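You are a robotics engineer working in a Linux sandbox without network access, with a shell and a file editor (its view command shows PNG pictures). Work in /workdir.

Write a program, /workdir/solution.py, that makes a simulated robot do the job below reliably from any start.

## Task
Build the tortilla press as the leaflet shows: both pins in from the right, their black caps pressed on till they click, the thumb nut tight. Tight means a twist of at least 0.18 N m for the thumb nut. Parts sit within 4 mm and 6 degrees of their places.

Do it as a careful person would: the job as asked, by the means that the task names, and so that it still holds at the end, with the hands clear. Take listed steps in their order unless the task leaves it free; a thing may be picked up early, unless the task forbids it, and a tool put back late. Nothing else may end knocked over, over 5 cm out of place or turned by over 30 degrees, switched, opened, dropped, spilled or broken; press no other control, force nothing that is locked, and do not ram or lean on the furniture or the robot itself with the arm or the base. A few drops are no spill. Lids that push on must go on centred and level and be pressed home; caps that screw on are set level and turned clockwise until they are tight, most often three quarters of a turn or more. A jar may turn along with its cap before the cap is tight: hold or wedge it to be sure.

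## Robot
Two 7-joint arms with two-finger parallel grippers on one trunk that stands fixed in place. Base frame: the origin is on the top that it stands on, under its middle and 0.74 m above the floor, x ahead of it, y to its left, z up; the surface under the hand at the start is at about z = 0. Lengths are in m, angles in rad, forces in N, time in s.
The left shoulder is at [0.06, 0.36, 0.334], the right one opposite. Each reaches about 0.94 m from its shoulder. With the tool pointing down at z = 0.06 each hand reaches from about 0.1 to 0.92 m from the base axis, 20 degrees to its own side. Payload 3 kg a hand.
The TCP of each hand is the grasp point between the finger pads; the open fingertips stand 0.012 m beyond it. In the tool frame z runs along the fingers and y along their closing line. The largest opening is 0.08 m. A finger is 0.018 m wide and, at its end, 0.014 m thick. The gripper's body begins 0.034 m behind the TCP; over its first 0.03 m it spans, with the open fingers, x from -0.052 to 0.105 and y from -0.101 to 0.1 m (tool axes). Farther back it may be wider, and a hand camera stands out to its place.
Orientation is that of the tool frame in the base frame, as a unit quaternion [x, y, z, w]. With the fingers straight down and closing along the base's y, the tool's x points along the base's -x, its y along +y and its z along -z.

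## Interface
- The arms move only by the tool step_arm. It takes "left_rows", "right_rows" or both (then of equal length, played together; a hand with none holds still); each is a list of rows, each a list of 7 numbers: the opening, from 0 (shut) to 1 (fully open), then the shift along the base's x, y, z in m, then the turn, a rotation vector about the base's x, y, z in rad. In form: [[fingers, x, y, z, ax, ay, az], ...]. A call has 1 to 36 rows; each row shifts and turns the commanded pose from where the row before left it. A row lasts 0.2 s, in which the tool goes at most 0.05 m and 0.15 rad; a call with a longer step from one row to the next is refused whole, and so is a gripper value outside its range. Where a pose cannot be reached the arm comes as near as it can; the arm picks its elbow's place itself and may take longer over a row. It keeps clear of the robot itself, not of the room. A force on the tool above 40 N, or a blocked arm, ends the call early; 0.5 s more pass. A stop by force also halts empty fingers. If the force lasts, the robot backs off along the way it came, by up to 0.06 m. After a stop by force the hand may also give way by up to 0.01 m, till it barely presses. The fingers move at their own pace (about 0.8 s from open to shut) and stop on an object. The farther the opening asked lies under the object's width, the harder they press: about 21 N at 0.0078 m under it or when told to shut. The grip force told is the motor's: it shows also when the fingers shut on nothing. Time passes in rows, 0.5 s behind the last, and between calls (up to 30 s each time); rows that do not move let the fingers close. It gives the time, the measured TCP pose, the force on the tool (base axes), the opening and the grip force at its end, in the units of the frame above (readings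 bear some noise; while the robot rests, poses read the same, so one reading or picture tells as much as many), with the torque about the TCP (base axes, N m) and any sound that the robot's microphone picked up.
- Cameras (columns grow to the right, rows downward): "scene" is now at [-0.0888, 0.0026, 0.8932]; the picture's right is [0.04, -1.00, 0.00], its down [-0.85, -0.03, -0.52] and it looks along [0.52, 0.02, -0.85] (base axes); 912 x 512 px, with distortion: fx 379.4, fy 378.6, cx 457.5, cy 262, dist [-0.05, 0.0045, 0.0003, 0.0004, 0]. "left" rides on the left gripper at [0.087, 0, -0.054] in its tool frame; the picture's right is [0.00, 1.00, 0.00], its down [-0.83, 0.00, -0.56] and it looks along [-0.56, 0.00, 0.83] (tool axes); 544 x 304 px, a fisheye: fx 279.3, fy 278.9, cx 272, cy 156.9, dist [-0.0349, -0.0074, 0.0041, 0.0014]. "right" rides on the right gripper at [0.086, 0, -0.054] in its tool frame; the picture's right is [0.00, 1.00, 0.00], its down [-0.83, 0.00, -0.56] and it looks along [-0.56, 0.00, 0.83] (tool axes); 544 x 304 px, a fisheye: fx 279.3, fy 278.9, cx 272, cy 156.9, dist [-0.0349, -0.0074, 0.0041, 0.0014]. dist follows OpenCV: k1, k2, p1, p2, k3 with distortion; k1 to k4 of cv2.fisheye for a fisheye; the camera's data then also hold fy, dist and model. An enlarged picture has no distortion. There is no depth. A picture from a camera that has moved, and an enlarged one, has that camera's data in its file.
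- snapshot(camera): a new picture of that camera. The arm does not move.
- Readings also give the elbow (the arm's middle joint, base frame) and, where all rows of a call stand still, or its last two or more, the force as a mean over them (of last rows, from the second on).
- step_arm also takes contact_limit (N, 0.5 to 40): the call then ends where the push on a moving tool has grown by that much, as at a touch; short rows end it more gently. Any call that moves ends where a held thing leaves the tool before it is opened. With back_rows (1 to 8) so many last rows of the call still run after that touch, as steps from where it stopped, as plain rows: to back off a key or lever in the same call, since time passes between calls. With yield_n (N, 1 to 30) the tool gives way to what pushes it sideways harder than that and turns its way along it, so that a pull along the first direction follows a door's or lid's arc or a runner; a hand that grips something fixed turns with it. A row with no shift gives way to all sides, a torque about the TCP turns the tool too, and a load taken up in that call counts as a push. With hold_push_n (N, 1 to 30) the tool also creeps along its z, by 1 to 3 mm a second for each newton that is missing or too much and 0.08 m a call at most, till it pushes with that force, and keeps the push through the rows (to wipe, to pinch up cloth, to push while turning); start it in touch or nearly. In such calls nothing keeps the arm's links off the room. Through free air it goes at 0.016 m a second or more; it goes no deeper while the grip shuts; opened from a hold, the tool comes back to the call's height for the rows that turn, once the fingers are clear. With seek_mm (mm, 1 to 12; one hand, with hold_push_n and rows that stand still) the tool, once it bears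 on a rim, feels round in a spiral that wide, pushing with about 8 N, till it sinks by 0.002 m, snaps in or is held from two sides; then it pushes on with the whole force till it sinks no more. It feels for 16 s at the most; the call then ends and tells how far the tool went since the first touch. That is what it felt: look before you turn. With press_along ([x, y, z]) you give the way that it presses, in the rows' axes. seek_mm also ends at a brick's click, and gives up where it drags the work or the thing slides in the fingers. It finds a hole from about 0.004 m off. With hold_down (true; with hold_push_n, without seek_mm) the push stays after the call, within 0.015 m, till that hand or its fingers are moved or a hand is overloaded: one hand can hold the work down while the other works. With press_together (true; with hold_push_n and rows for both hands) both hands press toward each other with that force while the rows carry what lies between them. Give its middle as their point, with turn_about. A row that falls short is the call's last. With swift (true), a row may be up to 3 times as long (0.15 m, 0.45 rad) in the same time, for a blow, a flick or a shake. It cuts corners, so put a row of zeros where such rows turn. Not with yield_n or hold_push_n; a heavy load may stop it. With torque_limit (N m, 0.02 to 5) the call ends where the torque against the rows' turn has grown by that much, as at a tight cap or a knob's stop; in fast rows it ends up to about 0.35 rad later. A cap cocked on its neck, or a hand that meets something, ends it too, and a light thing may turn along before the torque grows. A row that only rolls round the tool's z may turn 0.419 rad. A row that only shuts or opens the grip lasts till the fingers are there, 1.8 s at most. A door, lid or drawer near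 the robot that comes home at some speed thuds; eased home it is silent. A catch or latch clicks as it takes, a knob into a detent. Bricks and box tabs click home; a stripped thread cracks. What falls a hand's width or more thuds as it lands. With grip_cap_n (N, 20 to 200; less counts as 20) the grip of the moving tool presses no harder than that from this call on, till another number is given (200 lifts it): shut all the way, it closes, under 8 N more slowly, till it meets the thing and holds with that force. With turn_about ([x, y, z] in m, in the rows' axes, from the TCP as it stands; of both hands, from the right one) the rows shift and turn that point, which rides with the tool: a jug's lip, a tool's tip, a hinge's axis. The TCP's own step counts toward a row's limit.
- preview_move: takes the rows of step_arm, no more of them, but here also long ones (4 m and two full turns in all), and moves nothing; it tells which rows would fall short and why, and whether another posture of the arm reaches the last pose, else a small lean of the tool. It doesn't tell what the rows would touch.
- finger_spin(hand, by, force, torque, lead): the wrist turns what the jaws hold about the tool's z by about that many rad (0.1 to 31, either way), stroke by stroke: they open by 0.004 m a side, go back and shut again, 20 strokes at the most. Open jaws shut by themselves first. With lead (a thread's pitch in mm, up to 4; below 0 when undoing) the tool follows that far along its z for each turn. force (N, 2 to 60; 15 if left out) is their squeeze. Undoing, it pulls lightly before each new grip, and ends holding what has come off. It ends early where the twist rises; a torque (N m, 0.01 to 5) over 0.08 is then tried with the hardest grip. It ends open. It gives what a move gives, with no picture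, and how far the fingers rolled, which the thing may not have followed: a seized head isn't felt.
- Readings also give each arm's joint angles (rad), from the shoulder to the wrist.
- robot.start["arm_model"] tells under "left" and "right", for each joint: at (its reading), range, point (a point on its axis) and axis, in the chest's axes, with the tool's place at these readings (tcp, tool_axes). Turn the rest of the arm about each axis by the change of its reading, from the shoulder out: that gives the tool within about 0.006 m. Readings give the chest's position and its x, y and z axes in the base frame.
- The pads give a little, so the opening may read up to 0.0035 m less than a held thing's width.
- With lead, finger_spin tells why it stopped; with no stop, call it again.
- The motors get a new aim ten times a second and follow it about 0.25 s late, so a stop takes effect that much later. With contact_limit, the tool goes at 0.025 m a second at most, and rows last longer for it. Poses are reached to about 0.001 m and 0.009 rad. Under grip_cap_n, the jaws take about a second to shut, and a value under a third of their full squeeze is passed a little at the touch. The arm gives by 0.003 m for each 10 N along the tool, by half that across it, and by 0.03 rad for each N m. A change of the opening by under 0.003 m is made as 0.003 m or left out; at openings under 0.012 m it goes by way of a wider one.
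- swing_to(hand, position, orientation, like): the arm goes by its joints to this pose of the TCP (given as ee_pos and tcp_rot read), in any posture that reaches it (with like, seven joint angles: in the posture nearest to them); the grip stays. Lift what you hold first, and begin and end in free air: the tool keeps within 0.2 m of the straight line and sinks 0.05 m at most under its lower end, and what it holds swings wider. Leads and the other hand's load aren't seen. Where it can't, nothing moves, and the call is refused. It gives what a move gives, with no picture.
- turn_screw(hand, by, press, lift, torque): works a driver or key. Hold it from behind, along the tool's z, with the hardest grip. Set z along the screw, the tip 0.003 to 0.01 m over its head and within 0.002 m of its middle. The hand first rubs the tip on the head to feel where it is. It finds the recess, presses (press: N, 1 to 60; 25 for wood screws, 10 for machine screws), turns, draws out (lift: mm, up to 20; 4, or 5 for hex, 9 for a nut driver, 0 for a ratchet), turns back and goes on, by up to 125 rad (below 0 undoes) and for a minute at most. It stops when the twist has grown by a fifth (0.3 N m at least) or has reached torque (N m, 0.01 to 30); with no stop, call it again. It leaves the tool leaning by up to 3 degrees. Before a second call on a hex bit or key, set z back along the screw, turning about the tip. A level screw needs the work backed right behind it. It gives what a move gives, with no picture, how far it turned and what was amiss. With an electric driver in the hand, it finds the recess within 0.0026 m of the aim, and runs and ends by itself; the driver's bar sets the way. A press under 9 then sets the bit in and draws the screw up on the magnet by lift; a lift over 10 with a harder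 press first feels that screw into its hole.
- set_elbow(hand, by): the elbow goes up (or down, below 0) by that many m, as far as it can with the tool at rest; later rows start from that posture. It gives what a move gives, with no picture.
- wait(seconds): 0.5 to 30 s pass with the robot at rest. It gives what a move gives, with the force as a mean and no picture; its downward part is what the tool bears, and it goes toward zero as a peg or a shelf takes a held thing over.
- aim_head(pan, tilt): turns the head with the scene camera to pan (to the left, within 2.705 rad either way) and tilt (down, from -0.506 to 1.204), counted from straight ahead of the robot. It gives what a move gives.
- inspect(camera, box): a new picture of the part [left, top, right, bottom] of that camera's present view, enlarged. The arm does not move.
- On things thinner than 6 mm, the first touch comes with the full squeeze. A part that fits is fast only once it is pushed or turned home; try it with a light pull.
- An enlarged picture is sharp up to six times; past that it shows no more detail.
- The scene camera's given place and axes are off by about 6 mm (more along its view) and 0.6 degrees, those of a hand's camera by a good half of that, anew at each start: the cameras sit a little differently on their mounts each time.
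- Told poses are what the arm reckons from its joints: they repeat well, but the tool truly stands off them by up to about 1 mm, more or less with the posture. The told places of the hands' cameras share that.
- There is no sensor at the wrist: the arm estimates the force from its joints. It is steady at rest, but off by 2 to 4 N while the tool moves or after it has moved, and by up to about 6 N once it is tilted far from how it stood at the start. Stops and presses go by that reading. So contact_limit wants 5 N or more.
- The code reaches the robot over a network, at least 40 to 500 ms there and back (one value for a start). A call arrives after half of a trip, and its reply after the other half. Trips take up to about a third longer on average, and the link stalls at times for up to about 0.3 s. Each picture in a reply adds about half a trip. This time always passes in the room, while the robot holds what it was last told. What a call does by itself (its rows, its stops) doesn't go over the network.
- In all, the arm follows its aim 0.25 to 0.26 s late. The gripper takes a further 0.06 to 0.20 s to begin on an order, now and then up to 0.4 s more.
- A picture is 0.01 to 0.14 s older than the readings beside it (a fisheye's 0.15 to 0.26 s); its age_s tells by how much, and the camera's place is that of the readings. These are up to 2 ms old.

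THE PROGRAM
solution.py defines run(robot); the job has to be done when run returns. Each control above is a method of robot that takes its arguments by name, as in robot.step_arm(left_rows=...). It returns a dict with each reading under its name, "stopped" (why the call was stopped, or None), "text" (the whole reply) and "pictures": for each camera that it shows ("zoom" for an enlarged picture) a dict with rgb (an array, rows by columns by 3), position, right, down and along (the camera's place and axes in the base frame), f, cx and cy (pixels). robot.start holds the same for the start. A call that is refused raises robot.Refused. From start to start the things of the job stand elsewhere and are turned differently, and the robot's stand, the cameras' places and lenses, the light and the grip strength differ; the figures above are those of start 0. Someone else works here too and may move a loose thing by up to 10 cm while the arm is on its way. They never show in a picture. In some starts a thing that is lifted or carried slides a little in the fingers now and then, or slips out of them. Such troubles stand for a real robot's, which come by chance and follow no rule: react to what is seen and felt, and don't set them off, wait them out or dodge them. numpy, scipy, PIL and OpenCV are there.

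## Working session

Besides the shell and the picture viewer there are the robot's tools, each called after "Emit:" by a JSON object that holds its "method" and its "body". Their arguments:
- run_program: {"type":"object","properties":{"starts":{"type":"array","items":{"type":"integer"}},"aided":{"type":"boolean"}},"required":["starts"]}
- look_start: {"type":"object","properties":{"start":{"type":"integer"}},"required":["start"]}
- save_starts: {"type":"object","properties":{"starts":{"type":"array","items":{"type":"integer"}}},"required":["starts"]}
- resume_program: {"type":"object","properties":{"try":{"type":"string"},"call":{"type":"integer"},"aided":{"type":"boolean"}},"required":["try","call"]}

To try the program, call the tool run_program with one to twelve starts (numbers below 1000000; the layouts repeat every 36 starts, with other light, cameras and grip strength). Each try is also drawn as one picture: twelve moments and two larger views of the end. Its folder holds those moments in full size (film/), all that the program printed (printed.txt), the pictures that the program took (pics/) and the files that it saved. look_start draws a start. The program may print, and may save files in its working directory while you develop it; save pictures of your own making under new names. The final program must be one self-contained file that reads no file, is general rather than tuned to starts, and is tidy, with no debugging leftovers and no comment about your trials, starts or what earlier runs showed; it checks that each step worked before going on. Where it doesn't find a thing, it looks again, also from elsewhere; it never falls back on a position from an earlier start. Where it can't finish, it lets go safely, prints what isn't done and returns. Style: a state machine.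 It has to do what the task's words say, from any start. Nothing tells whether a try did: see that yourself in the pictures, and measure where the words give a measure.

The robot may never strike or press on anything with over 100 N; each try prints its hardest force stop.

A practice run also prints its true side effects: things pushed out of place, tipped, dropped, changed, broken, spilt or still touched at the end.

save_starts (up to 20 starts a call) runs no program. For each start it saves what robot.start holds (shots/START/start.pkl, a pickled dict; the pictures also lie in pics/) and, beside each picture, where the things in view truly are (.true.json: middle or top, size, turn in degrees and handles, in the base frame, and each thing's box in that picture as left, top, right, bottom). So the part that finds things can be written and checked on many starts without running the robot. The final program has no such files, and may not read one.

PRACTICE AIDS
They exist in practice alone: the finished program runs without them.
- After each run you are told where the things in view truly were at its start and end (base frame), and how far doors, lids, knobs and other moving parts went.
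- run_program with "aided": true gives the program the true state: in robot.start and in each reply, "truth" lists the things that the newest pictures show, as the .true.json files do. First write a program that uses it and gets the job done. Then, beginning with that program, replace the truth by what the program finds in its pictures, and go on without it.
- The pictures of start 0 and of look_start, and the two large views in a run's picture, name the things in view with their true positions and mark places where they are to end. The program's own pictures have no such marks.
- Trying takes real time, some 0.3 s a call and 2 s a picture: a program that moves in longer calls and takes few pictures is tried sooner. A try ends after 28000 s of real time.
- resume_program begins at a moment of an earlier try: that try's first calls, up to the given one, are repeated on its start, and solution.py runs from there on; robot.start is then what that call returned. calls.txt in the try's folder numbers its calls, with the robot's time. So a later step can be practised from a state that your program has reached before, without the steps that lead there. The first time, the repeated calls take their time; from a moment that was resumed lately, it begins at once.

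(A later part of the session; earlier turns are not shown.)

```bash
cd /workdir; cat src/10_geometry.py src/20_parts.py
```

```text
import itertools
from collections import Counter, namedtuple
from functools import cache, cached_property, partial

import cv2
import numpy as np
from scipy.sparse.csgraph import dijkstra
from scipy.spatial import cKDTree
from scipy.spatial.transform import Rotation

MM = 1e-3
DEG = np.pi / 180
X, Y, Z = np.eye(3)


# ---------------------------------------------------------------- geometry

def unit(v):
    return v / np.maximum(np.linalg.norm(v, axis=-1, keepdims=True), 1e-12)


def turn(vector):
    """Rotation matrix of a rotation vector."""
    return cv2.Rodrigues(np.asarray(vector, float))[0]


def turn_vector(rotation):
    return Rotation.from_matrix(rotation).as_rotvec()


def frame(position=(0, 0, 0), rotation=None):
    pose = np.eye(4)
    pose[:3, 3] = position
    if rotation is not None:
        pose[:3, :3] = rotation
    return pose


def spin(axis, angle):
    return frame(rotation=turn(axis * angle))


def inverse(pose):
    return frame(-pose[:3, :3].T @ pose[:3, 3], pose[:3, :3].T)


def apply(pose, points):
    return np.asarray(points, float) @ pose[:3, :3].T + pose[:3, 3]


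def shifted(pose, shift):
    return frame(pose[:3, 3] + shift, pose[:3, :3])


def nudged(pose, step):
    """The pose shifted by step[:3] and turned about its own origin by step[3:]."""
    return frame(pose[:3, 3] + step[:3], turn(step[3:]) @ pose[:3, :3])


def step_between(start, end):
    return np.r_[end[:3, 3] - start[:3, 3], turn_vector(end[:3, :3] @ start[:3, :3].T)]


def distance(a, b):
    return np.linalg.norm(a[:3, 3] - b[:3, 3])


def angle_between(a, b):
    return np.arccos(np.clip(unit(a) @ unit(b), -1, 1))


def turn_onto(a, b):
    """The shortest rotation that takes direction a to direction b."""
    axis = np.cross(a, b)
    if np.linalg.norm(axis) < 1e-9:
        axis = np.cross(a, X if abs(a[0]) < 0.9 else Y)
    return turn(unit(axis) * angle_between(a, b))


def cross(a, b):
    return a[..., [1, 2, 0]] * b[..., [2, 0, 1]] - a[..., [2, 0, 1]] * b[..., [1, 2, 0]]


class Solids:
    """A set of boxes and cylinders (along their own z), for sight and collision tests."""

    def __init__(self, poses=(), halves=(), rounds=()):
        self.poses = np.array(poses, float).reshape(-1, 4, 4)
        self.halves = np.array(halves, float).reshape(-1, 3)
        self.rounds = np.array(rounds, bool)

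    def __len__(self):
        return len(self.rounds)

    @staticmethod
    def join(sets):
        sets = [Solids(), *sets]
        return Solids(*(np.concatenate([getattr(s, name) for s in sets])
                        for name in ('poses', 'halves', 'rounds')))

    def moved(self, pose):
        return Solids(pose @ self.poses, self.halves, self.rounds)

    def grown(self, margin):
        return Solids(self.poses, self.halves + margin, self.rounds)

    def pick(self, which):
        return Solids(self.poses[which], self.halves[which], self.rounds[which])

    def local(self, points):
        return (points[None] - self.poses[:, None, :3, 3]) @ self.poses[:, :3, :3]

    def distances(self, points):
        """Signed distance from each solid (rows) to each point (columns)."""
        return self.distances_local(self.local(points))

    def distances_local(self, points):
        q = np.abs(points)
        q[self.rounds, :, 0] = np.hypot(q[self.rounds, :, 0], q[self.rounds, :, 1])
        q[self.rounds, :, 1] = -1
        q -= self.halves[:, None]
        a, b, c = q[..., 0], q[..., 1], q[..., 2]
        outside = np.sqrt(np.maximum(a, 0) ** 2 + np.maximum(b, 0) ** 2 + np.maximum(c, 0) ** 2)
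        return outside + np.minimum(np.maximum(np.maximum(a, b), c), 0)

    def near(self, point, reach):
        return self.pick(self.distances(np.array([point]))[:, 0] < reach)

    def hide(self, points, eye):
        """Which points are hidden from the eye."""
        if not len(self) or not len(points):
            return np.zeros(len(points), bool)
        middle = points.mean(0)
        spread = np.linalg.norm(points - middle, axis=1).max()
        centres = self.poses[:, :3, 3] - middle
        sight = eye - middle
        along = np.clip(centres @ sight / (sight @ sight), 0, 1)
        aside = np.linalg.norm(centres - along[:, None] * sight, axis=1)
        close = self.pick(aside < spread + np.linalg.norm(self.halves, axis=1))
        start = close.local(points)
        ray = close.local(eye[None]) - start
        ray[np.abs(ray) < 1e-9] = 1e-9
        half = close.halves[:, None]
        first, second = (-half - start) / ray, (half - start) / ray
        low, high = np.minimum(first, second), np.maximum(first, second)
        enter = np.maximum(np.maximum(low[..., 0], low[..., 1]), np.maximum(low[..., 2], 0))
        leave = np.minimum(np.minimum(high[..., 0], high[..., 1]), np.minimum(high[..., 2], 1))
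        hit = enter < leave
        r = close.rounds
        flat, way = start[r, :, :2], ray[r, :, :2]
        nearest = np.clip(-(flat * way).sum(2) / (way * way).sum(2), enter[r], leave[r])
        hit[r] &= np.linalg.norm(flat + nearest[..., None] * way, axis=2) < close.halves[r, :1]
        return hit.any(0)


def split(points, size):
    """Cut a set of points into compact groups of equal size."""
    if len(points) <= size:
        return [np.resize(points, (size, 3))]
    ordered = points[np.argsort(points[:, np.ptp(points, axis=0).argmax()])]
    return split(ordered[:len(points) // 2], size) + split(ordered[len(points) // 2:], size)


class Cloud:
    """The skin of something that moves, grouped for quick distance tests."""

    def __init__(self, points):
        self.groups = np.array(split(points, 48))
        self.centres = (self.groups.min(1) + self.groups.max(1)) / 2
        self.radii = np.linalg.norm(self.groups - self.centres[:, None], axis=2).max(1)

    def gaps(self, poses, solids, reach):
        """For each pose the least distance to the solids, as far as it is under `reach`."""
        gaps = np.full(len(poses), reach)
        for first in range(0, len(poses), 100):
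            batch = poses[first:first + 100]
            centres = self.centres @ batch[:, :3, :3].transpose(0, 2, 1) + batch[:, None, :3, 3]
            middle = centres.mean((0, 1))
            spread = (np.linalg.norm(centres - middle, axis=2) + self.radii).max()
            close = solids.near(middle, spread + reach)
            rough = close.distances(centres.reshape(-1, 3)).reshape(len(close), *centres.shape[:2])
            solid, pose, group = np.nonzero(rough - self.radii < reach)
            relative = np.linalg.inv(close.poses)[solid] @ batch[pose]
            local = self.groups[group] @ relative[:, :3, :3].transpose(0, 2, 1) + relative[:, None, :3, 3]
            np.minimum.at(gaps, first + pose, close.pick(solid).distances_local(local).min(1))
        return gaps


class Shape:
    """A rigid model: solids, sample points on its edges and on its skin. Sizes are given in mm."""

    def __init__(self, spacing):
        self.spacing = spacing
        self.solids = Solids()
        self.edges = np.zeros((0, 4, 3))
        self.sides = np.zeros((0, 4))
        self.skin = np.zeros((0, 2, 3))
        self.hulls = []

    @cached_property
    def cloud(self):
        return Cloud(self.skin[:, 0])

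    @cached_property
    def core(self):
        """Points well inside the solids."""
        random = np.random.default_rng(0)
        areas = np.sort(self.solids.halves)[:, 1:].prod(1)
        which = random.choice(len(areas), 40, p=areas / areas.sum())
        inside = random.uniform(-1, 1, (40, 3)) * np.maximum(self.solids.halves[which] - 3 * MM, 0.3 * MM)
        inside[self.solids.rounds[which], :2] *= 0.75
        return np.einsum('nij,nj->ni', self.solids.poses[which, :3, :3], inside) + self.solids.poses[which, :3, 3]

    def count(self, length, spacing=None):
        return max(2, int(round(length) / (spacing or self.spacing) + 0.5))

    def add_edges(self, points, tangents, first, second):
        parts = np.broadcast_arrays(np.asarray(points) * MM, tangents, first, second)
        self.edges = np.concatenate([self.edges, np.stack(parts, 1)])

    def add_skin(self, points, normals):
        parts = np.broadcast_arrays(np.asarray(points) * MM, normals)
        self.skin = np.concatenate([self.skin, np.stack(parts, 1)])

    def add_solid(self, centre, half, is_round, rotation=None):
        solid = Solids([frame(np.array(centre) * MM, rotation)], [np.array(half) * MM], [is_round])
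        self.solids = Solids.join([self.solids, solid])

    def line(self, start, end, first, second):
        start, end = np.array(start, float), np.array(end, float)
        n = int(3.3 * np.sqrt(self.count(np.linalg.norm(end - start))))
        points = start + (np.arange(n)[:, None] + 0.5) / n * (end - start)
        self.add_edges(points, unit(end - start), first, second)
        return self

    def box(self, xs, ys, zs, drawn=True):
        bounds = np.array([xs, ys, zs], float)
        centre, half = bounds.mean(1), np.abs(np.diff(bounds)[:, 0]) / 2
        self.add_solid(centre, half, False)
        self.hulls.append((centre + half * list(itertools.product((-1, 1), repeat=3))) * MM)
        for i in range(3):
            j, k = (i + 1) % 3, (i + 2) % 3
            a, b, c = np.eye(3)[[i, j, k]]
            if drawn:
                for s, t in itertools.product((-1, 1), repeat=2):
                    middle = centre + s * half[j] * b + t * half[k] * c
                    self.line(middle - half[i] * a, middle + half[i] * a, s * b, t * c)
            u, v = (np.linspace(-1, 1, self.count(2 * half[m], 2.5 * self.spacing) + 1) * half[m]
                    for m in (j, k))
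            grid = (u[:, None, None] * b + v[None, :, None] * c).reshape(-1, 3)
            for s in (-1, 1):
                self.add_skin(centre + s * half[i] * a + grid, s * a)
        return self

    def include(self, other, position, rotation):
        """Add another shape, shifted and turned."""
        pose = frame(np.array(position) * MM, rotation)
        self.solids = Solids.join([self.solids, other.solids.moved(pose)])
        self.add_skin(apply(pose, other.skin[:, 0]) / MM, other.skin[:, 1] @ rotation.T)
        self.add_edges(apply(pose, other.edges[:, 0]) / MM, *other.edges[:, 1:].transpose(1, 0, 2) @ rotation.T)
        self.hulls += [apply(pose, hull) for hull in other.hulls]
        return self

    def ring(self, radius, least=12):
        n = max(least, self.count(2 * np.pi * radius))
        angles = (np.arange(n) + 0.5) * 2 * np.pi / n
        return np.stack([np.cos(angles), np.sin(angles), np.zeros(n)], 1)

    def hole(self, centre, normal, diameter):
        radial = self.ring(diameter / 2, 20) @ turn_onto(Z, normal).T
        self.add_edges(centre + radial * diameter / 2, np.cross(normal, radial), normal, normal)
        return self

    def square_hole(self, centre, width):
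        corners = centre + width / 2 * np.array([[1, 1, 0], [-1, 1, 0], [-1, -1, 0], [1, -1, 0]])
        for i in range(4):
            self.line(corners[i - 1], corners[i], Z, Z)
        return self

    def lathe(self, profile, at=(0, 0)):
        """A turned solid along z; the profile lists (radius, height) from the bottom up."""
        at = np.r_[at, 0.0]
        profile = np.array([(0, profile[0][1]), *profile, (0, profile[-1][1])], float)
        run = np.diff(profile, axis=0)
        normals = unit(np.stack([run[:, 1], -run[:, 0]], 1))
        hull = []
        for (radius, height), below, above in zip(profile[1:-1], normals, normals[1:]):
            radial = self.ring(radius)
            self.add_edges(at + radial * radius + height * Z, np.cross(Z, radial),
                           radial * below[0] + Z * below[1], radial * above[0] + Z * above[1])
            hull.append(at + self.ring(0) * radius + height * Z)
        self.hulls.append(np.concatenate(hull) * MM)
        for (r0, z0), (r1, z1), normal in zip(profile, profile[1:], normals):
            for f in np.linspace(0, 1, self.count(np.hypot(r1 - r0, z1 - z0), 2.5 * self.spacing)):
                radial = self.ring(max(r0, r1) / 2.5, 8)
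                self.add_skin(at + radial * (r0 + f * (r1 - r0)) + (z0 + f * (z1 - z0)) * Z,
                              radial * normal[0] + Z * normal[1])
            if z1 > z0:
                radius = min(r0, r1)
                self.add_solid(at + (z0 + z1) / 2 * Z, (radius, radius, (z1 - z0) / 2), True)
                n = self.count(z1 - z0)
                f = (np.arange(n)[:, None] + 0.5) / n
                points = ((1 - f) * (r0, z0) + f * (r1, z1)) * MM
                self.sides = np.concatenate([self.sides, np.c_[points, np.tile(normal, (n, 1))]])
                self.lathe_at = at * MM
        return self

    def outline(self, eye):
        """Edge points that face the eye (own frame): points, tangents, and outward
        normals, which are zero where the edge isn't part of the silhouette."""
        points, tangents, first, second = self.edges.transpose(1, 0, 2)
        sight = unit(eye - points)
        a, b = (sight * first).sum(1), (sight * second).sum(1)
        keep = np.maximum(a, b) > 0.1
        outward = (first + second) * (np.minimum(a, b) < 0)[:, None]
        found = [(points[keep], tangents[keep], outward[keep])]
        if len(self.sides):
            eye = eye - self.lathe_at
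            radius, height, nr, nz = self.sides.T
            cosine = (radius - nz * (eye[2] - height) / nr) / max(np.hypot(*eye[:2]), 1e-6)
            keep = np.abs(cosine) < 0.98
            radius, height, nr, nz = self.sides[keep].T[:, :, None]
            for sign in (-1, 1):
                angle = np.arctan2(eye[1], eye[0]) + sign * np.arccos(cosine[keep])
                radial = np.stack([np.cos(angle), np.sin(angle), 0 * angle], 1)
                found.append((self.lathe_at + radial * radius + Z * height,
                              Z * nr - radial * nz, radial * nr + Z * nz))
        return tuple(np.concatenate(column) for column in zip(*found))


# ---------------------------------------------------------------- the kit

HALF_TURNS = [spin(axis, np.pi) for axis in (X, Y, Z)]


class Kind:
    """What is known of one sort of thing.

    `tone` is its colour against that of the press base, `rests` the own directions that may
    point up, `twins` the turns that leave it the same (a `turned` thing may also spin round its z),
    `lookalikes` those that nearly do, and `holds` the faces by which the fingers may take it."""

    def __init__(self, name, shape, tone, rests=(Z,), turned=False, twins=(), lookalikes=(), holds=(),
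                 step=None):
        self.name, self.shape, self.tone, self.rests, self.turned = name, shape, tone, rests, turned
        self.twins, self.lookalikes, self.holds = [np.eye(4), *twins], lookalikes, holds
        self.seats = {}
        self.corners = np.concatenate(shape.hulls)
        self.radius = np.linalg.norm(self.corners, axis=1).max()
        self.step = step or np.clip(0.055 * self.radius + 2 * MM, 2.5 * MM, 10 * MM)

    def resting(self, up, position, yaw):
        """The pose in which the thing rests on a level surface at that position."""
        rotation = turn(Z * yaw) @ turn_onto(up, Z)
        return frame(position - Z * (self.corners @ up).min(), rotation)

    @cached_property
    def symmetries(self):
        spins = [spin(Z, angle * DEG) for angle in range(0, 360 if self.turned else 1, 15)]
        return np.array([twin @ each for twin in self.twins for each in spins])

    def levelled(self, pose):
        """The same pose, but with the y of a turned thing level."""
        across = np.cross(Z, pose[:3, 2])
        if not self.turned or np.linalg.norm(across) < 1e-3:
            return pose
        return frame(pose[:3, 3], np.array([np.cross(unit(across), pose[:3, 2]), unit(across), pose[:3, 2]]).T)

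    def matched(self, pose, near):
        """Of the poses in which the thing is the same as in this one, that which is nearest to another."""
        options = [pose @ twin for twin in self.twins]
        if self.turned:
            options = [frame(o[:3, 3], turn_onto(near[:3, 2], o[:3, 2]) @ near[:3, :3]) for o in options]
        return min(options, key=lambda option: np.linalg.norm(step_between(option, near)[3:]))

    def misfit(self, pose, wanted):
        """How far such a thing is from where it is wanted: distance and angle."""
        step = step_between(pose, self.matched(wanted, pose))
        return np.linalg.norm(step[:3]), np.linalg.norm(step[3:])


class Hold:
    """A pair of faces, `width` apart along the axis, with their middle and half size.
    The pads are best set at `aim`, and may be as far as `slide` from it. Given in mm."""

    def __init__(self, axis, width, middle, half, aim=None, slide=0 * Z):
        self.axis, self.width, self.slide = axis, width * MM, slide * MM
        self.middle, self.half = np.array(middle) * MM, np.maximum(half, 0.6) * MM
        self.aim = self.middle if aim is None else np.array(aim) * MM

    def covers(self, points):
        return (np.abs(points - self.middle) <= self.half).all(1)


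def base_shape():
    shape = Shape(4).box((-125, 125), (-85, 85), (0, 32))
    shape.spacing = 1
    for side in (-1, 1):
        shape.square_hole(np.array([102.3, 68 * side, 32]), 17).square_hole(np.array([-98, 23.5 * side, 32]), 17)
    return shape


def post_board_shape():
    shape = Shape(6).box((-165, 165), (-130, 130), (0, 6)).box((60, 100), (-115, 115), (6, 26))
    return shape.square_hole(np.array([80, -90, 26]), 18.8).square_hole(np.array([80, -30, 26]), 18.8)


def pin_board_shape():
    shape = Shape(6).box((-165, 165), (-140, 140), (0, 6)).box((-135, -105), (-115, -25), (6, 18))
    for x, y in ((130, 70), (130, -60), (75, 0), (75, -60)):
        shape.box((x - 8, x + 8), (y - 3, y + 3), (6, 18), drawn=False)
        for side in (-1, 1):
            shape.box((x + 4.6 * side, x + 8 * side), (y - 3, y + 3), (18, 23), drawn=False)
    return shape.hole(np.array([-120, -45, 18]), Z, 11).hole(np.array([-120, -95, 18]), Z, 11)


def leaflet_shape():
    shape = Shape(10).box((-191, 0), (-210.5, 210.5), (0, 2))
    shape.include(Shape(10).box((-3, 0), (-210.5, 210.5), (0, 296)), (0, 0, 2), turn(-30 * DEG * Y))
    for side in (-1, 1):
        shape.box((-185, -70), (136 * side, 144 * side), (2, 110), drawn=False)
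        shape.box((-170, -120), (136 * side, 144 * side), (110, 200), drawn=False)
    return shape


def post_shape(depth, height, hole_height):
    shape = Shape(1.6).box((-13, 13), (-depth / 2, depth / 2), (-height / 2, height / 2))
    shape.box((-8, 8), (-8, 8), (-height / 2 - 18, -height / 2))
    for side in (-1, 1):
        shape.hole(np.array([0, side * depth / 2, hole_height - height / 2]), Y * side, 8.9)
    return shape


def plate_shape():
    shape = Shape(3).box((-90, 63.4), (-75, 75), (-10, 10)).box((63.4, 90), (-55, 55), (-10, 10))
    shape.box((-31.3, -1.3), (-70, 70), (10, 32))
    for side in (-1, 1):
        shape.hole(np.array([-16.3, 38 * side, 32]), Z, 10.6).hole(np.array([78, 55 * side, 0]), Y * side, 8.9)
    return shape


def pin_shape(length):
    tip, head = -length / 2, length / 2 - 12
    return Shape(1.6).lathe([(2, tip - 0.7), (4, tip + 2.3), (4, head), (9, head), (9, head + 11), (8, head + 12)])


def block_shape():
    shape = Shape(2).box((-14, 14), (-55, 55), (-7, 7))
    for side, face in itertools.product((-1, 1), repeat=2):
        shape.hole(np.array([0, 38 * side, 7 * face]), Z * face, 11)
    return shape


def lever_shape():
    shape = Shape(4).box((-116.8, 116.8), (-11, 11), (-11, 11))
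    shape.spacing = 1.5
    shape.lathe([(3.8, 11), (3.8, 51.3), (2.8, 52.3)], (102.7, 0))
    return shape.hole(np.array([-104.1, 11, 0]), Y, 8.9).hole(np.array([-104.1, -11, 0]), -Y, 8.9)


def tube_shape(radius, height, bore):
    shape = Shape(1.3).lathe([(radius, -height / 2), (radius, height / 2)])
    return shape.hole(Z * height / 2, Z, bore).hole(-Z * height / 2, -Z, bore)


LIGHT_WOOD, DARK_WOOD, RED_WOOD = (0, 0, -0.1), (0.11, 0.07, -0.78), (0.24, 0, -0.6)
GREY, PAPER, STEEL = (-0.21, 0.3, -0.28), (-0.15, 0.24, -0.05), (-0.16, 0.26, -0.2)
BLACK, RED, BRASS = (-0.17, 0.31, -0.93), (0.67, 0.2, -0.7), (0.09, -0.65, -0.59)
CENTRE = (0, 0, 0)
QUARTER_TURN = [spin(Z, np.pi / 2)]
BASE = Kind('base', base_shape(), None, step=4 * MM)
POST_BOARD = Kind('post board', post_board_shape(), GREY, lookalikes=HALF_TURNS[2:])
PIN_BOARD = Kind('pin board', pin_board_shape(), GREY, lookalikes=HALF_TURNS[2:])
LEAFLET = Kind('leaflet', leaflet_shape(), PAPER, step=6 * MM)
TALL_POST = Kind('tall post', post_shape(22, 82, 68), DARK_WOOD, (Z, X, Y), False, HALF_TURNS[2:], QUARTER_TURN,
                 [Hold(X, 26, CENTRE, (0, 11, 41), (0, 0, 24), 12 * Z), Hold(Y, 22, CENTRE, (13, 0, 41), (0, 0, 24), 12 * Z)])
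SHORT_POST = Kind('short post', post_shape(24, 28, 10), DARK_WOOD, (Z, X, Y, -Z), False, HALF_TURNS[2:], QUARTER_TURN,
                  [Hold(X, 26, CENTRE, (0, 12, 14), slide=5 * Z), Hold(Y, 24, CENTRE, (13, 0, 14), slide=5 * Z),
                   Hold(Z, 46, (0, 0, -9), (7, 7, 0))])
PLATE = Kind('plate', plate_shape(), RED_WOOD, holds=[Hold(X, 30, (-16.3, 0, 21), (0, 70, 11), (-16.3, 0, 26))],
             step=6 * MM)
LONG_PIN = Kind('long pin', pin_shape(186), STEEL, (X,), True, (), HALF_TURNS[:1],
                [Hold(Y, 8, CENTRE, (0, 0, 80), (0, 0, 15), 24 * Z)])
SHORT_PIN = Kind('short pin', pin_shape(96), STEEL, (X,), True, (), HALF_TURNS[:1],
                 [Hold(Y, 8, CENTRE, (0, 0, 35), (0, 0, 12), 10 * Z)])
CAP = Kind('cap', Shape(1).lathe([(8, -9), (9, -8), (9, 7), (7, 9)]).hole(-9 * Z, -Z, 10), BLACK,
           (Z, X, -Z), True, (), HALF_TURNS[:1], [Hold(Y, 18, CENTRE, (0, 0, 7), slide=3 * Z), Hold(Z, 18, CENTRE, (5, 5, 0))])
DOWEL = Kind('dowel', Shape(1).lathe([(3.8, -18), (5, -16.5), (5, 16.5), (3.8, 18)]), LIGHT_WOOD, (Z, X), True,
             HALF_TURNS[:1], (), [Hold(Y, 10, CENTRE, (0, 0, 16.5), (0, 0, 9), 4 * Z), Hold(Z, 36, CENTRE, (3, 3, 0))])
BLOCK = Kind('block', block_shape(), DARK_WOOD, (Z, X), False, HALF_TURNS, (),
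             [Hold(X, 28, CENTRE, (0, 55, 7), slide=48 * Y)])
LEVER = Kind('lever', lever_shape(), LIGHT_WOOD, (Z,), False, (),
             [end @ spin(X, roll * np.pi / 2) for end in (np.eye(4), HALF_TURNS[2]) for roll in (0, 1, -1)][1:],
             [Hold(Y, 22, CENTRE, (116, 0, 11), (10, 0, 0), 60 * X)], 6 * MM)
GRIP = Kind('red grip', tube_shape(13, 30, 9.3), RED, (Z, X), True, HALF_TURNS[:1], (),
            [Hold(Y, 26, CENTRE, (0, 0, 15), (0, 0, 2), 7 * Z), Hold(Z, 30, CENTRE, (9, 9, 0))])
NUT = Kind('thumb nut', tube_shape(13.8, 12, 8.7), BRASS, (Z, X), True, HALF_TURNS[:1], (),
           [Hold(Y, 27.6, CENTRE, (3, 0, 6))])


def placed(x, y, z, rotation=None):
    return frame(np.array([x, y, z]) * MM, rotation)


HEAD_LEFT = turn(-np.pi / 2 * X)
POST_BOARD.seats = {kind: [placed(80, y, z) for y in (90, 30, -30, -90)] for kind, z in ((TALL_POST, 67), (SHORT_POST, 40))}
PIN_BOARD.seats = {LONG_PIN: [placed(130, 4, 22, HEAD_LEFT)], SHORT_PIN: [placed(75, -28, 22, HEAD_LEFT)],
                   DOWEL: [placed(-120, y, 24) for y in (-45, -95)]}

Step = namedtuple('Step', 'name kind seat way run short anchor')


def step(name, kind, seat, way, run, short=0, anchor=None):
    """One part of the leaflet: its seat on the base, and the way and length (mm) of its going in.
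    The fingers let go of it `short` of its seat. `anchor` names the part that it goes into or onto."""
    return Step(name, kind, seat, way, run * MM, short * MM, anchor)


STEPS = [
    step('left tall post', TALL_POST, placed(-98, 23.5, 73), -Z, 18),
    step('right tall post', TALL_POST, placed(-98, -23.5, 73), -Z, 18),
    step('left short post', SHORT_POST, placed(102.3, 68, 46), -Z, 18),
    step('right short post', SHORT_POST, placed(102.3, -68, 46), -Z, 18),
    step('plate', PLATE, placed(24.3, 0, 42), -Z, 28, 3.5),
    step('long pin', LONG_PIN, placed(102.3, -1, 42, HEAD_LEFT), -Y, 174, 90, 'left short post'),
    step('cap of the long pin', CAP, placed(102.3, -91, 42, HEAD_LEFT.T), Y, 13, 0, 'long pin'),
    step('left dowel', DOWEL, placed(8, 38, 74), -Z, 18, 0, 'plate'),
    step('right dowel', DOWEL, placed(8, -38, 74), -Z, 18, 0, 'plate'),
    step('pressure block', BLOCK, placed(8, 0, 81), -Z, 18, 0, 'plate'),
    step('lever', LEVER, placed(6.1, 0, 99), -Z, 26),
    step('short pin', SHORT_PIN, placed(-98, -1.5, 99.5, HEAD_LEFT), -Y, 84, 37, 'left tall post'),
    step('cap of the short pin', CAP, placed(-98, -46.5, 99.5, HEAD_LEFT.T), Y, 13, 0, 'short pin'),
    step('red grip', GRIP, placed(108.8, 0, 125), -Z, 41, 0, 'lever'),
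    step('thumb nut', NUT, placed(108.8, 0, 146), -Z, 11, 10, 'lever'),
]
```

```bash
cd /workdir; cat src/30_fit.py src/35_world.py
```

```text
# ---------------------------------------------------------------- fitting models to pictures

class Estimate:
    """A pose that a fit may adjust, with what was believed about it beforehand."""

    def __init__(self, pose=None, shape=None, shift=1.0, rotation=1.0):
        self.pose = np.eye(4) if pose is None else pose
        self.shape, self.riders = shape, []
        self.believe(shift, rotation)

    def believe(self, shift, rotation, axes=np.eye(3)):
        """Take the present pose as known within these spreads along and about the axes."""
        scaled = np.kron(np.eye(2), axes) / np.r_[np.broadcast_to(shift, 3), np.broadcast_to(rotation, 3)]
        self.prior, self.info = self.pose, scaled @ scaled.T
        return self

    def move_to(self, pose):
        """Give it a new pose, and take along what rides on it."""
        for rider in self.riders:
            rider.pose = pose @ inverse(self.pose) @ rider.pose
        self.pose = pose

    @property
    def position(self):
        return self.pose[:3, 3]

    @property
    def solids(self):
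        return self.shape.solids.moved(self.pose)


def told_pose(picture):
    axes = np.array([picture['right'], picture['down'], picture['along']]).T
    return frame(picture['position'], Rotation.from_matrix(axes).as_matrix())


class View:
    """An enlarged picture. `mount` corrects the camera's seat, `stance` the arm's reckoning;
    `white` is the camera's tone of the press base, `screen` the solids of the robot that may hide things."""

    def __init__(self, picture, camera, stance, screen):
        self.rgb = picture['rgb']
        self.told = told_pose(picture)
        self.f, self.centre = picture['f'], np.array([picture['cx'], picture['cy']]) - 0.5
        self.size = np.array(self.rgb.shape[1::-1])
        self.mount, self.white, self.stance, self.screen = camera.mount, camera.white, stance, screen

    @property
    def pose(self):
        seated = self.told @ self.mount.pose
        return frame(seated[:3, 3] + self.stance.position, self.stance.pose[:3, :3] @ seated[:3, :3])

    @property
    def eye(self):
        return self.pose[:3, 3]

    def project(self, points):
        pose = self.pose
        local = (points - pose[:3, 3]) @ pose[:3, :3]
        return self.f * local[..., :2] / np.maximum(local[..., 2:], 1e-3) + self.centre

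    def contains(self, pixels, margin=2):
        return ((pixels > margin) & (pixels < self.size - 1 - margin)).all(-1)

    def rays(self, pixels):
        local = np.c_[(pixels - self.centre) / self.f, np.ones(len(pixels))]
        return unit(local @ self.pose[:3, :3].T)

    def on_level(self, pixels, height):
        rays = self.rays(pixels)
        return self.eye + rays * ((height - self.eye[2]) / np.minimum(rays[:, 2:], -1e-3))

    def scale(self, point):
        """Pixels per metre at that point."""
        pose = self.pose
        return self.f / max((point - pose[:3, 3]) @ pose[:3, 2], 0.02)

    def colours(self, pixels, blur):
        """The picture at these pixels (a 2-D array of them), smoothed and lifted off black."""
        low = np.clip(pixels.min((0, 1)) - 3 * blur, 0, self.size - 2).astype(int)
        high = np.clip(pixels.max((0, 1)) + 3 * blur + 2, low + 2, self.size).astype(int)
        patch = self.rgb[low[1]:high[1], low[0]:high[0]].astype(np.float32)
        patch = cv2.GaussianBlur(patch, (4 * blur + 1,) * 2, blur)
        return cv2.remap(patch, (pixels - low).astype(np.float32), None, cv2.INTER_LINEAR,
                         borderMode=cv2.BORDER_REPLICATE) + BLACK_LEVEL


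Trace = namedtuple('Trace', 'points normals outer')


def trace(view, body, screen):
    """The edges of a body that the view shows: points in the body's frame, their
    normals in the picture, and which of them lie on the silhouette."""
    eye = view.eye
    local, tangents, outward = body.shape.outline(apply(inverse(body.pose), eye))
    points = apply(body.pose, local)
    pixels = view.project(points)
    keep = np.flatnonzero(view.contains(pixels, 3))
    hiding = Solids.join([body.solids.grown(-0.15 * MM), screen])
    keep = keep[~hiding.hide(points[keep] + 0.4 * MM * unit(eye - points[keep]), eye)]
    points, pixels, axes = points[keep], pixels[keep], body.pose[:3, :3].T
    along = unit(view.project(points + 0.1 * MM * tangents[keep] @ axes) - pixels)
    normals = along[:, ::-1] * (1, -1)
    side = ((view.project(points + 0.1 * MM * outward[keep] @ axes) - pixels) * normals).sum(1)
    normals[side < 0] *= -1
    return Trace(local[keep], normals, outward[keep].any(1))


def find_edges(view, pixels, normals, reach):
    """Search along each normal for the likeliest edge: its offset in pixels and its strength (0 to 1)."""
    pitch = 1 if reach <= 14 else 2
    n = int(np.ceil(reach / pitch)) + 2
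    offsets = np.arange(-n, n + 1) * pitch
    line = pixels[:, None] + offsets[None, :, None] * normals[:, None]
    aside = 2 * pitch * normals[:, None, ::-1] * (1, -1)
    profile = view.colours(np.concatenate([line - aside, line, line + aside]), pitch)
    profile = profile.reshape(3, len(pixels), -1, 3).sum(0) / 3
    change = (profile[:, 2:] - profile[:, :-2]) / profile.mean(1)[:, None] @ TONES
    slope = np.sqrt(np.einsum('ijk,ijk->ij', change, change))
    before, here, after = slope[:, :-2], slope[:, 1:-1], slope[:, 2:]
    strength = here ** 2 / (here ** 2 + EDGE_CONTRAST ** 2) * ((here >= before) & (here > after))
    merit = strength * here ** 0.25 * np.exp(-0.5 * (offsets[2:-2] / (0.6 * reach)) ** 2)
    best = np.arange(len(pixels)), merit.argmax(1)
    bend = np.minimum(before[best] - 2 * here[best] + after[best], -1e-9)
    fraction = np.clip(0.5 * (before[best] - after[best]) / bend, -0.5, 0.5)
    return offsets[2:-2][best[1]] + pitch * fraction, strength[best]


TONES = np.array([[0.3, 0.5, 0.2], [1.5, -1.5, 0], [0, 1.5, -1.5]], np.float32).T
BLACK_LEVEL = 12
EDGE_CONTRAST = 0.06
EDGE_SPREAD = 0.5
EDGE_COUNT = 20
MODEL_SPREAD = 0.15 * MM
Match = namedtuple('Match', 'view body')


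def fit(matches, free, screen, reaches, steps=2):
    """Adjust the `free` estimates until the bodies' edges lie on those in the views.

    `reaches` are the shrinking search distances in metres."""
    slots = {id(e): slice(6 * i, 6 * i + 6) for i, e in enumerate(free)}
    bodies = list({id(m.body): m.body for m in matches}.values())
    for stage, reach in enumerate(reaches):
        if stage % 2 == 0:
            traces = [trace(view, body, Solids.join([screen, view.screen] + [b.solids for b in bodies if b is not body]))
                      for view, body in matches]
        for _ in range(steps):
            hessian, gradient = np.zeros((6 * len(free),) * 2), np.zeros(6 * len(free))
            for estimate in free:
                slot = slots[id(estimate)]
                hessian[slot, slot] += estimate.info
                gradient[slot] += estimate.info @ step_between(estimate.pose, estimate.prior)
            for (view, body), edges in zip(matches, traces):
                if len(edges.points) < 4:
                    continue
                camera = view.pose
                axes, eye = camera[:3, :3], camera[:3, 3]
                points = apply(body.pose, edges.points)
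                local = (points - eye) @ axes
                flat = local[:, :2] / local[:, 2:]
                scale = view.f / np.median(local[:, 2])
                span = np.clip(reach * scale, 2.0, 60.0)
                offset, strength = find_edges(view, view.f * flat + view.centre, edges.normals, span)
                weight = strength / (1 + (offset / max(0.3 * span, 0.8)) ** 2) ** 2
                weight *= min(1, EDGE_COUNT / max(weight.sum(), 1)) / max(EDGE_SPREAD, 0.08 * span, MODEL_SPREAD * scale) ** 2
                pull = view.f / local[:, 2:] * np.c_[edges.normals, -(edges.normals * flat).sum(1)]
                world = pull @ axes.T
                rows = np.zeros((len(points), len(gradient)))
                for mover in free:
                    if body is mover or body in mover.riders:
                        rows[:, slots[id(mover)]] = np.c_[world, cross(points - mover.position, world)]
                if id(view.stance) in slots:
                    rows[:, slots[id(view.stance)]] = -np.c_[world, cross(points - eye, world)]
                if id(view.mount) in slots:
                    rows[:, slots[id(view.mount)]] = -np.c_[pull, cross(local, pull)]
                hessian += rows.T @ (rows * weight[:, None])
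                gradient += rows.T @ (weight * offset)
            change = np.linalg.solve(hessian, gradient)
            for estimate in free:
                estimate.move_to(nudged(estimate.pose, change[slots[id(estimate)]]))


class Thing(Estimate):
    """Something on the table."""

    def __init__(self, kind, pose):
        super().__init__(pose, kind.shape)
        self.kind, self.fitted, self.score = kind, False, 0.0

    @property
    def corners(self):
        return apply(self.pose, self.kind.corners)


class World:
    """The room's fixed obstacles and the things on the table."""

    def __init__(self):
        self.room, self.things = Solids(), []

    def solids(self, *ignored):
        return Solids.join([self.room] + [thing.solids for thing in self.things if thing not in ignored])

    @property
    def base(self):
        return self.all(BASE)[0]

    def all(self, kind):
        return [thing for thing in self.things if thing.kind is kind]

    def level_under(self, thing, *ignored):
        """The height of the level surface that is nearest under the thing."""
        corners = thing.corners
        bottom = corners[:, 2].min()
        foot = corners[corners[:, 2] < bottom + 2 * MM].mean(0)
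        solids = Solids.join([other.solids for other in self.things if other not in (thing, *ignored)])
        tops = solids.poses[:, 2, 3] + solids.halves[:, 2]
        under = (np.abs(solids.local(foot[None])[:, 0, :2]) < solids.halves[:, :2]).all(1)
        return tops[under & (solids.poses[:, 2, 2] > 0.99) & (tops < bottom + 3 * MM)].max(initial=0)

    def seats(self, kind):
        return [board.pose @ seat for board in self.things for seat in board.kind.seats.get(kind, ())]

    def at_rest(self, thing, doubt, *ignored):
        """The thing's pose set level on its surface or in its seat, if it's within `doubt` of that."""
        kind, pose = thing.kind, thing.pose
        up = pose[2, :3]
        if kind.turned and abs(up[2]) < 0.5:
            face, bottom = unit(up * (1, 1, 0)), -np.hypot(*kind.corners[:, :2].T).max()
        else:
            face = np.round(up)
            bottom = (kind.corners @ face).min()
        seats = [seat[2, 3] for seat in self.seats(kind) if np.linalg.norm(seat[:3, 3] - thing.position) < 8 * MM]
        height = seats[0] if seats else self.level_under(thing, *ignored) - bottom
        if angle_between(face, up) < doubt / max(kind.radius, 20 * MM) and abs(pose[2, 3] - height) < doubt:
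            return frame((*pose[:2, 3], height), turn_onto(pose[:3, :3] @ face, Z) @ pose[:3, :3])
        return pose
```

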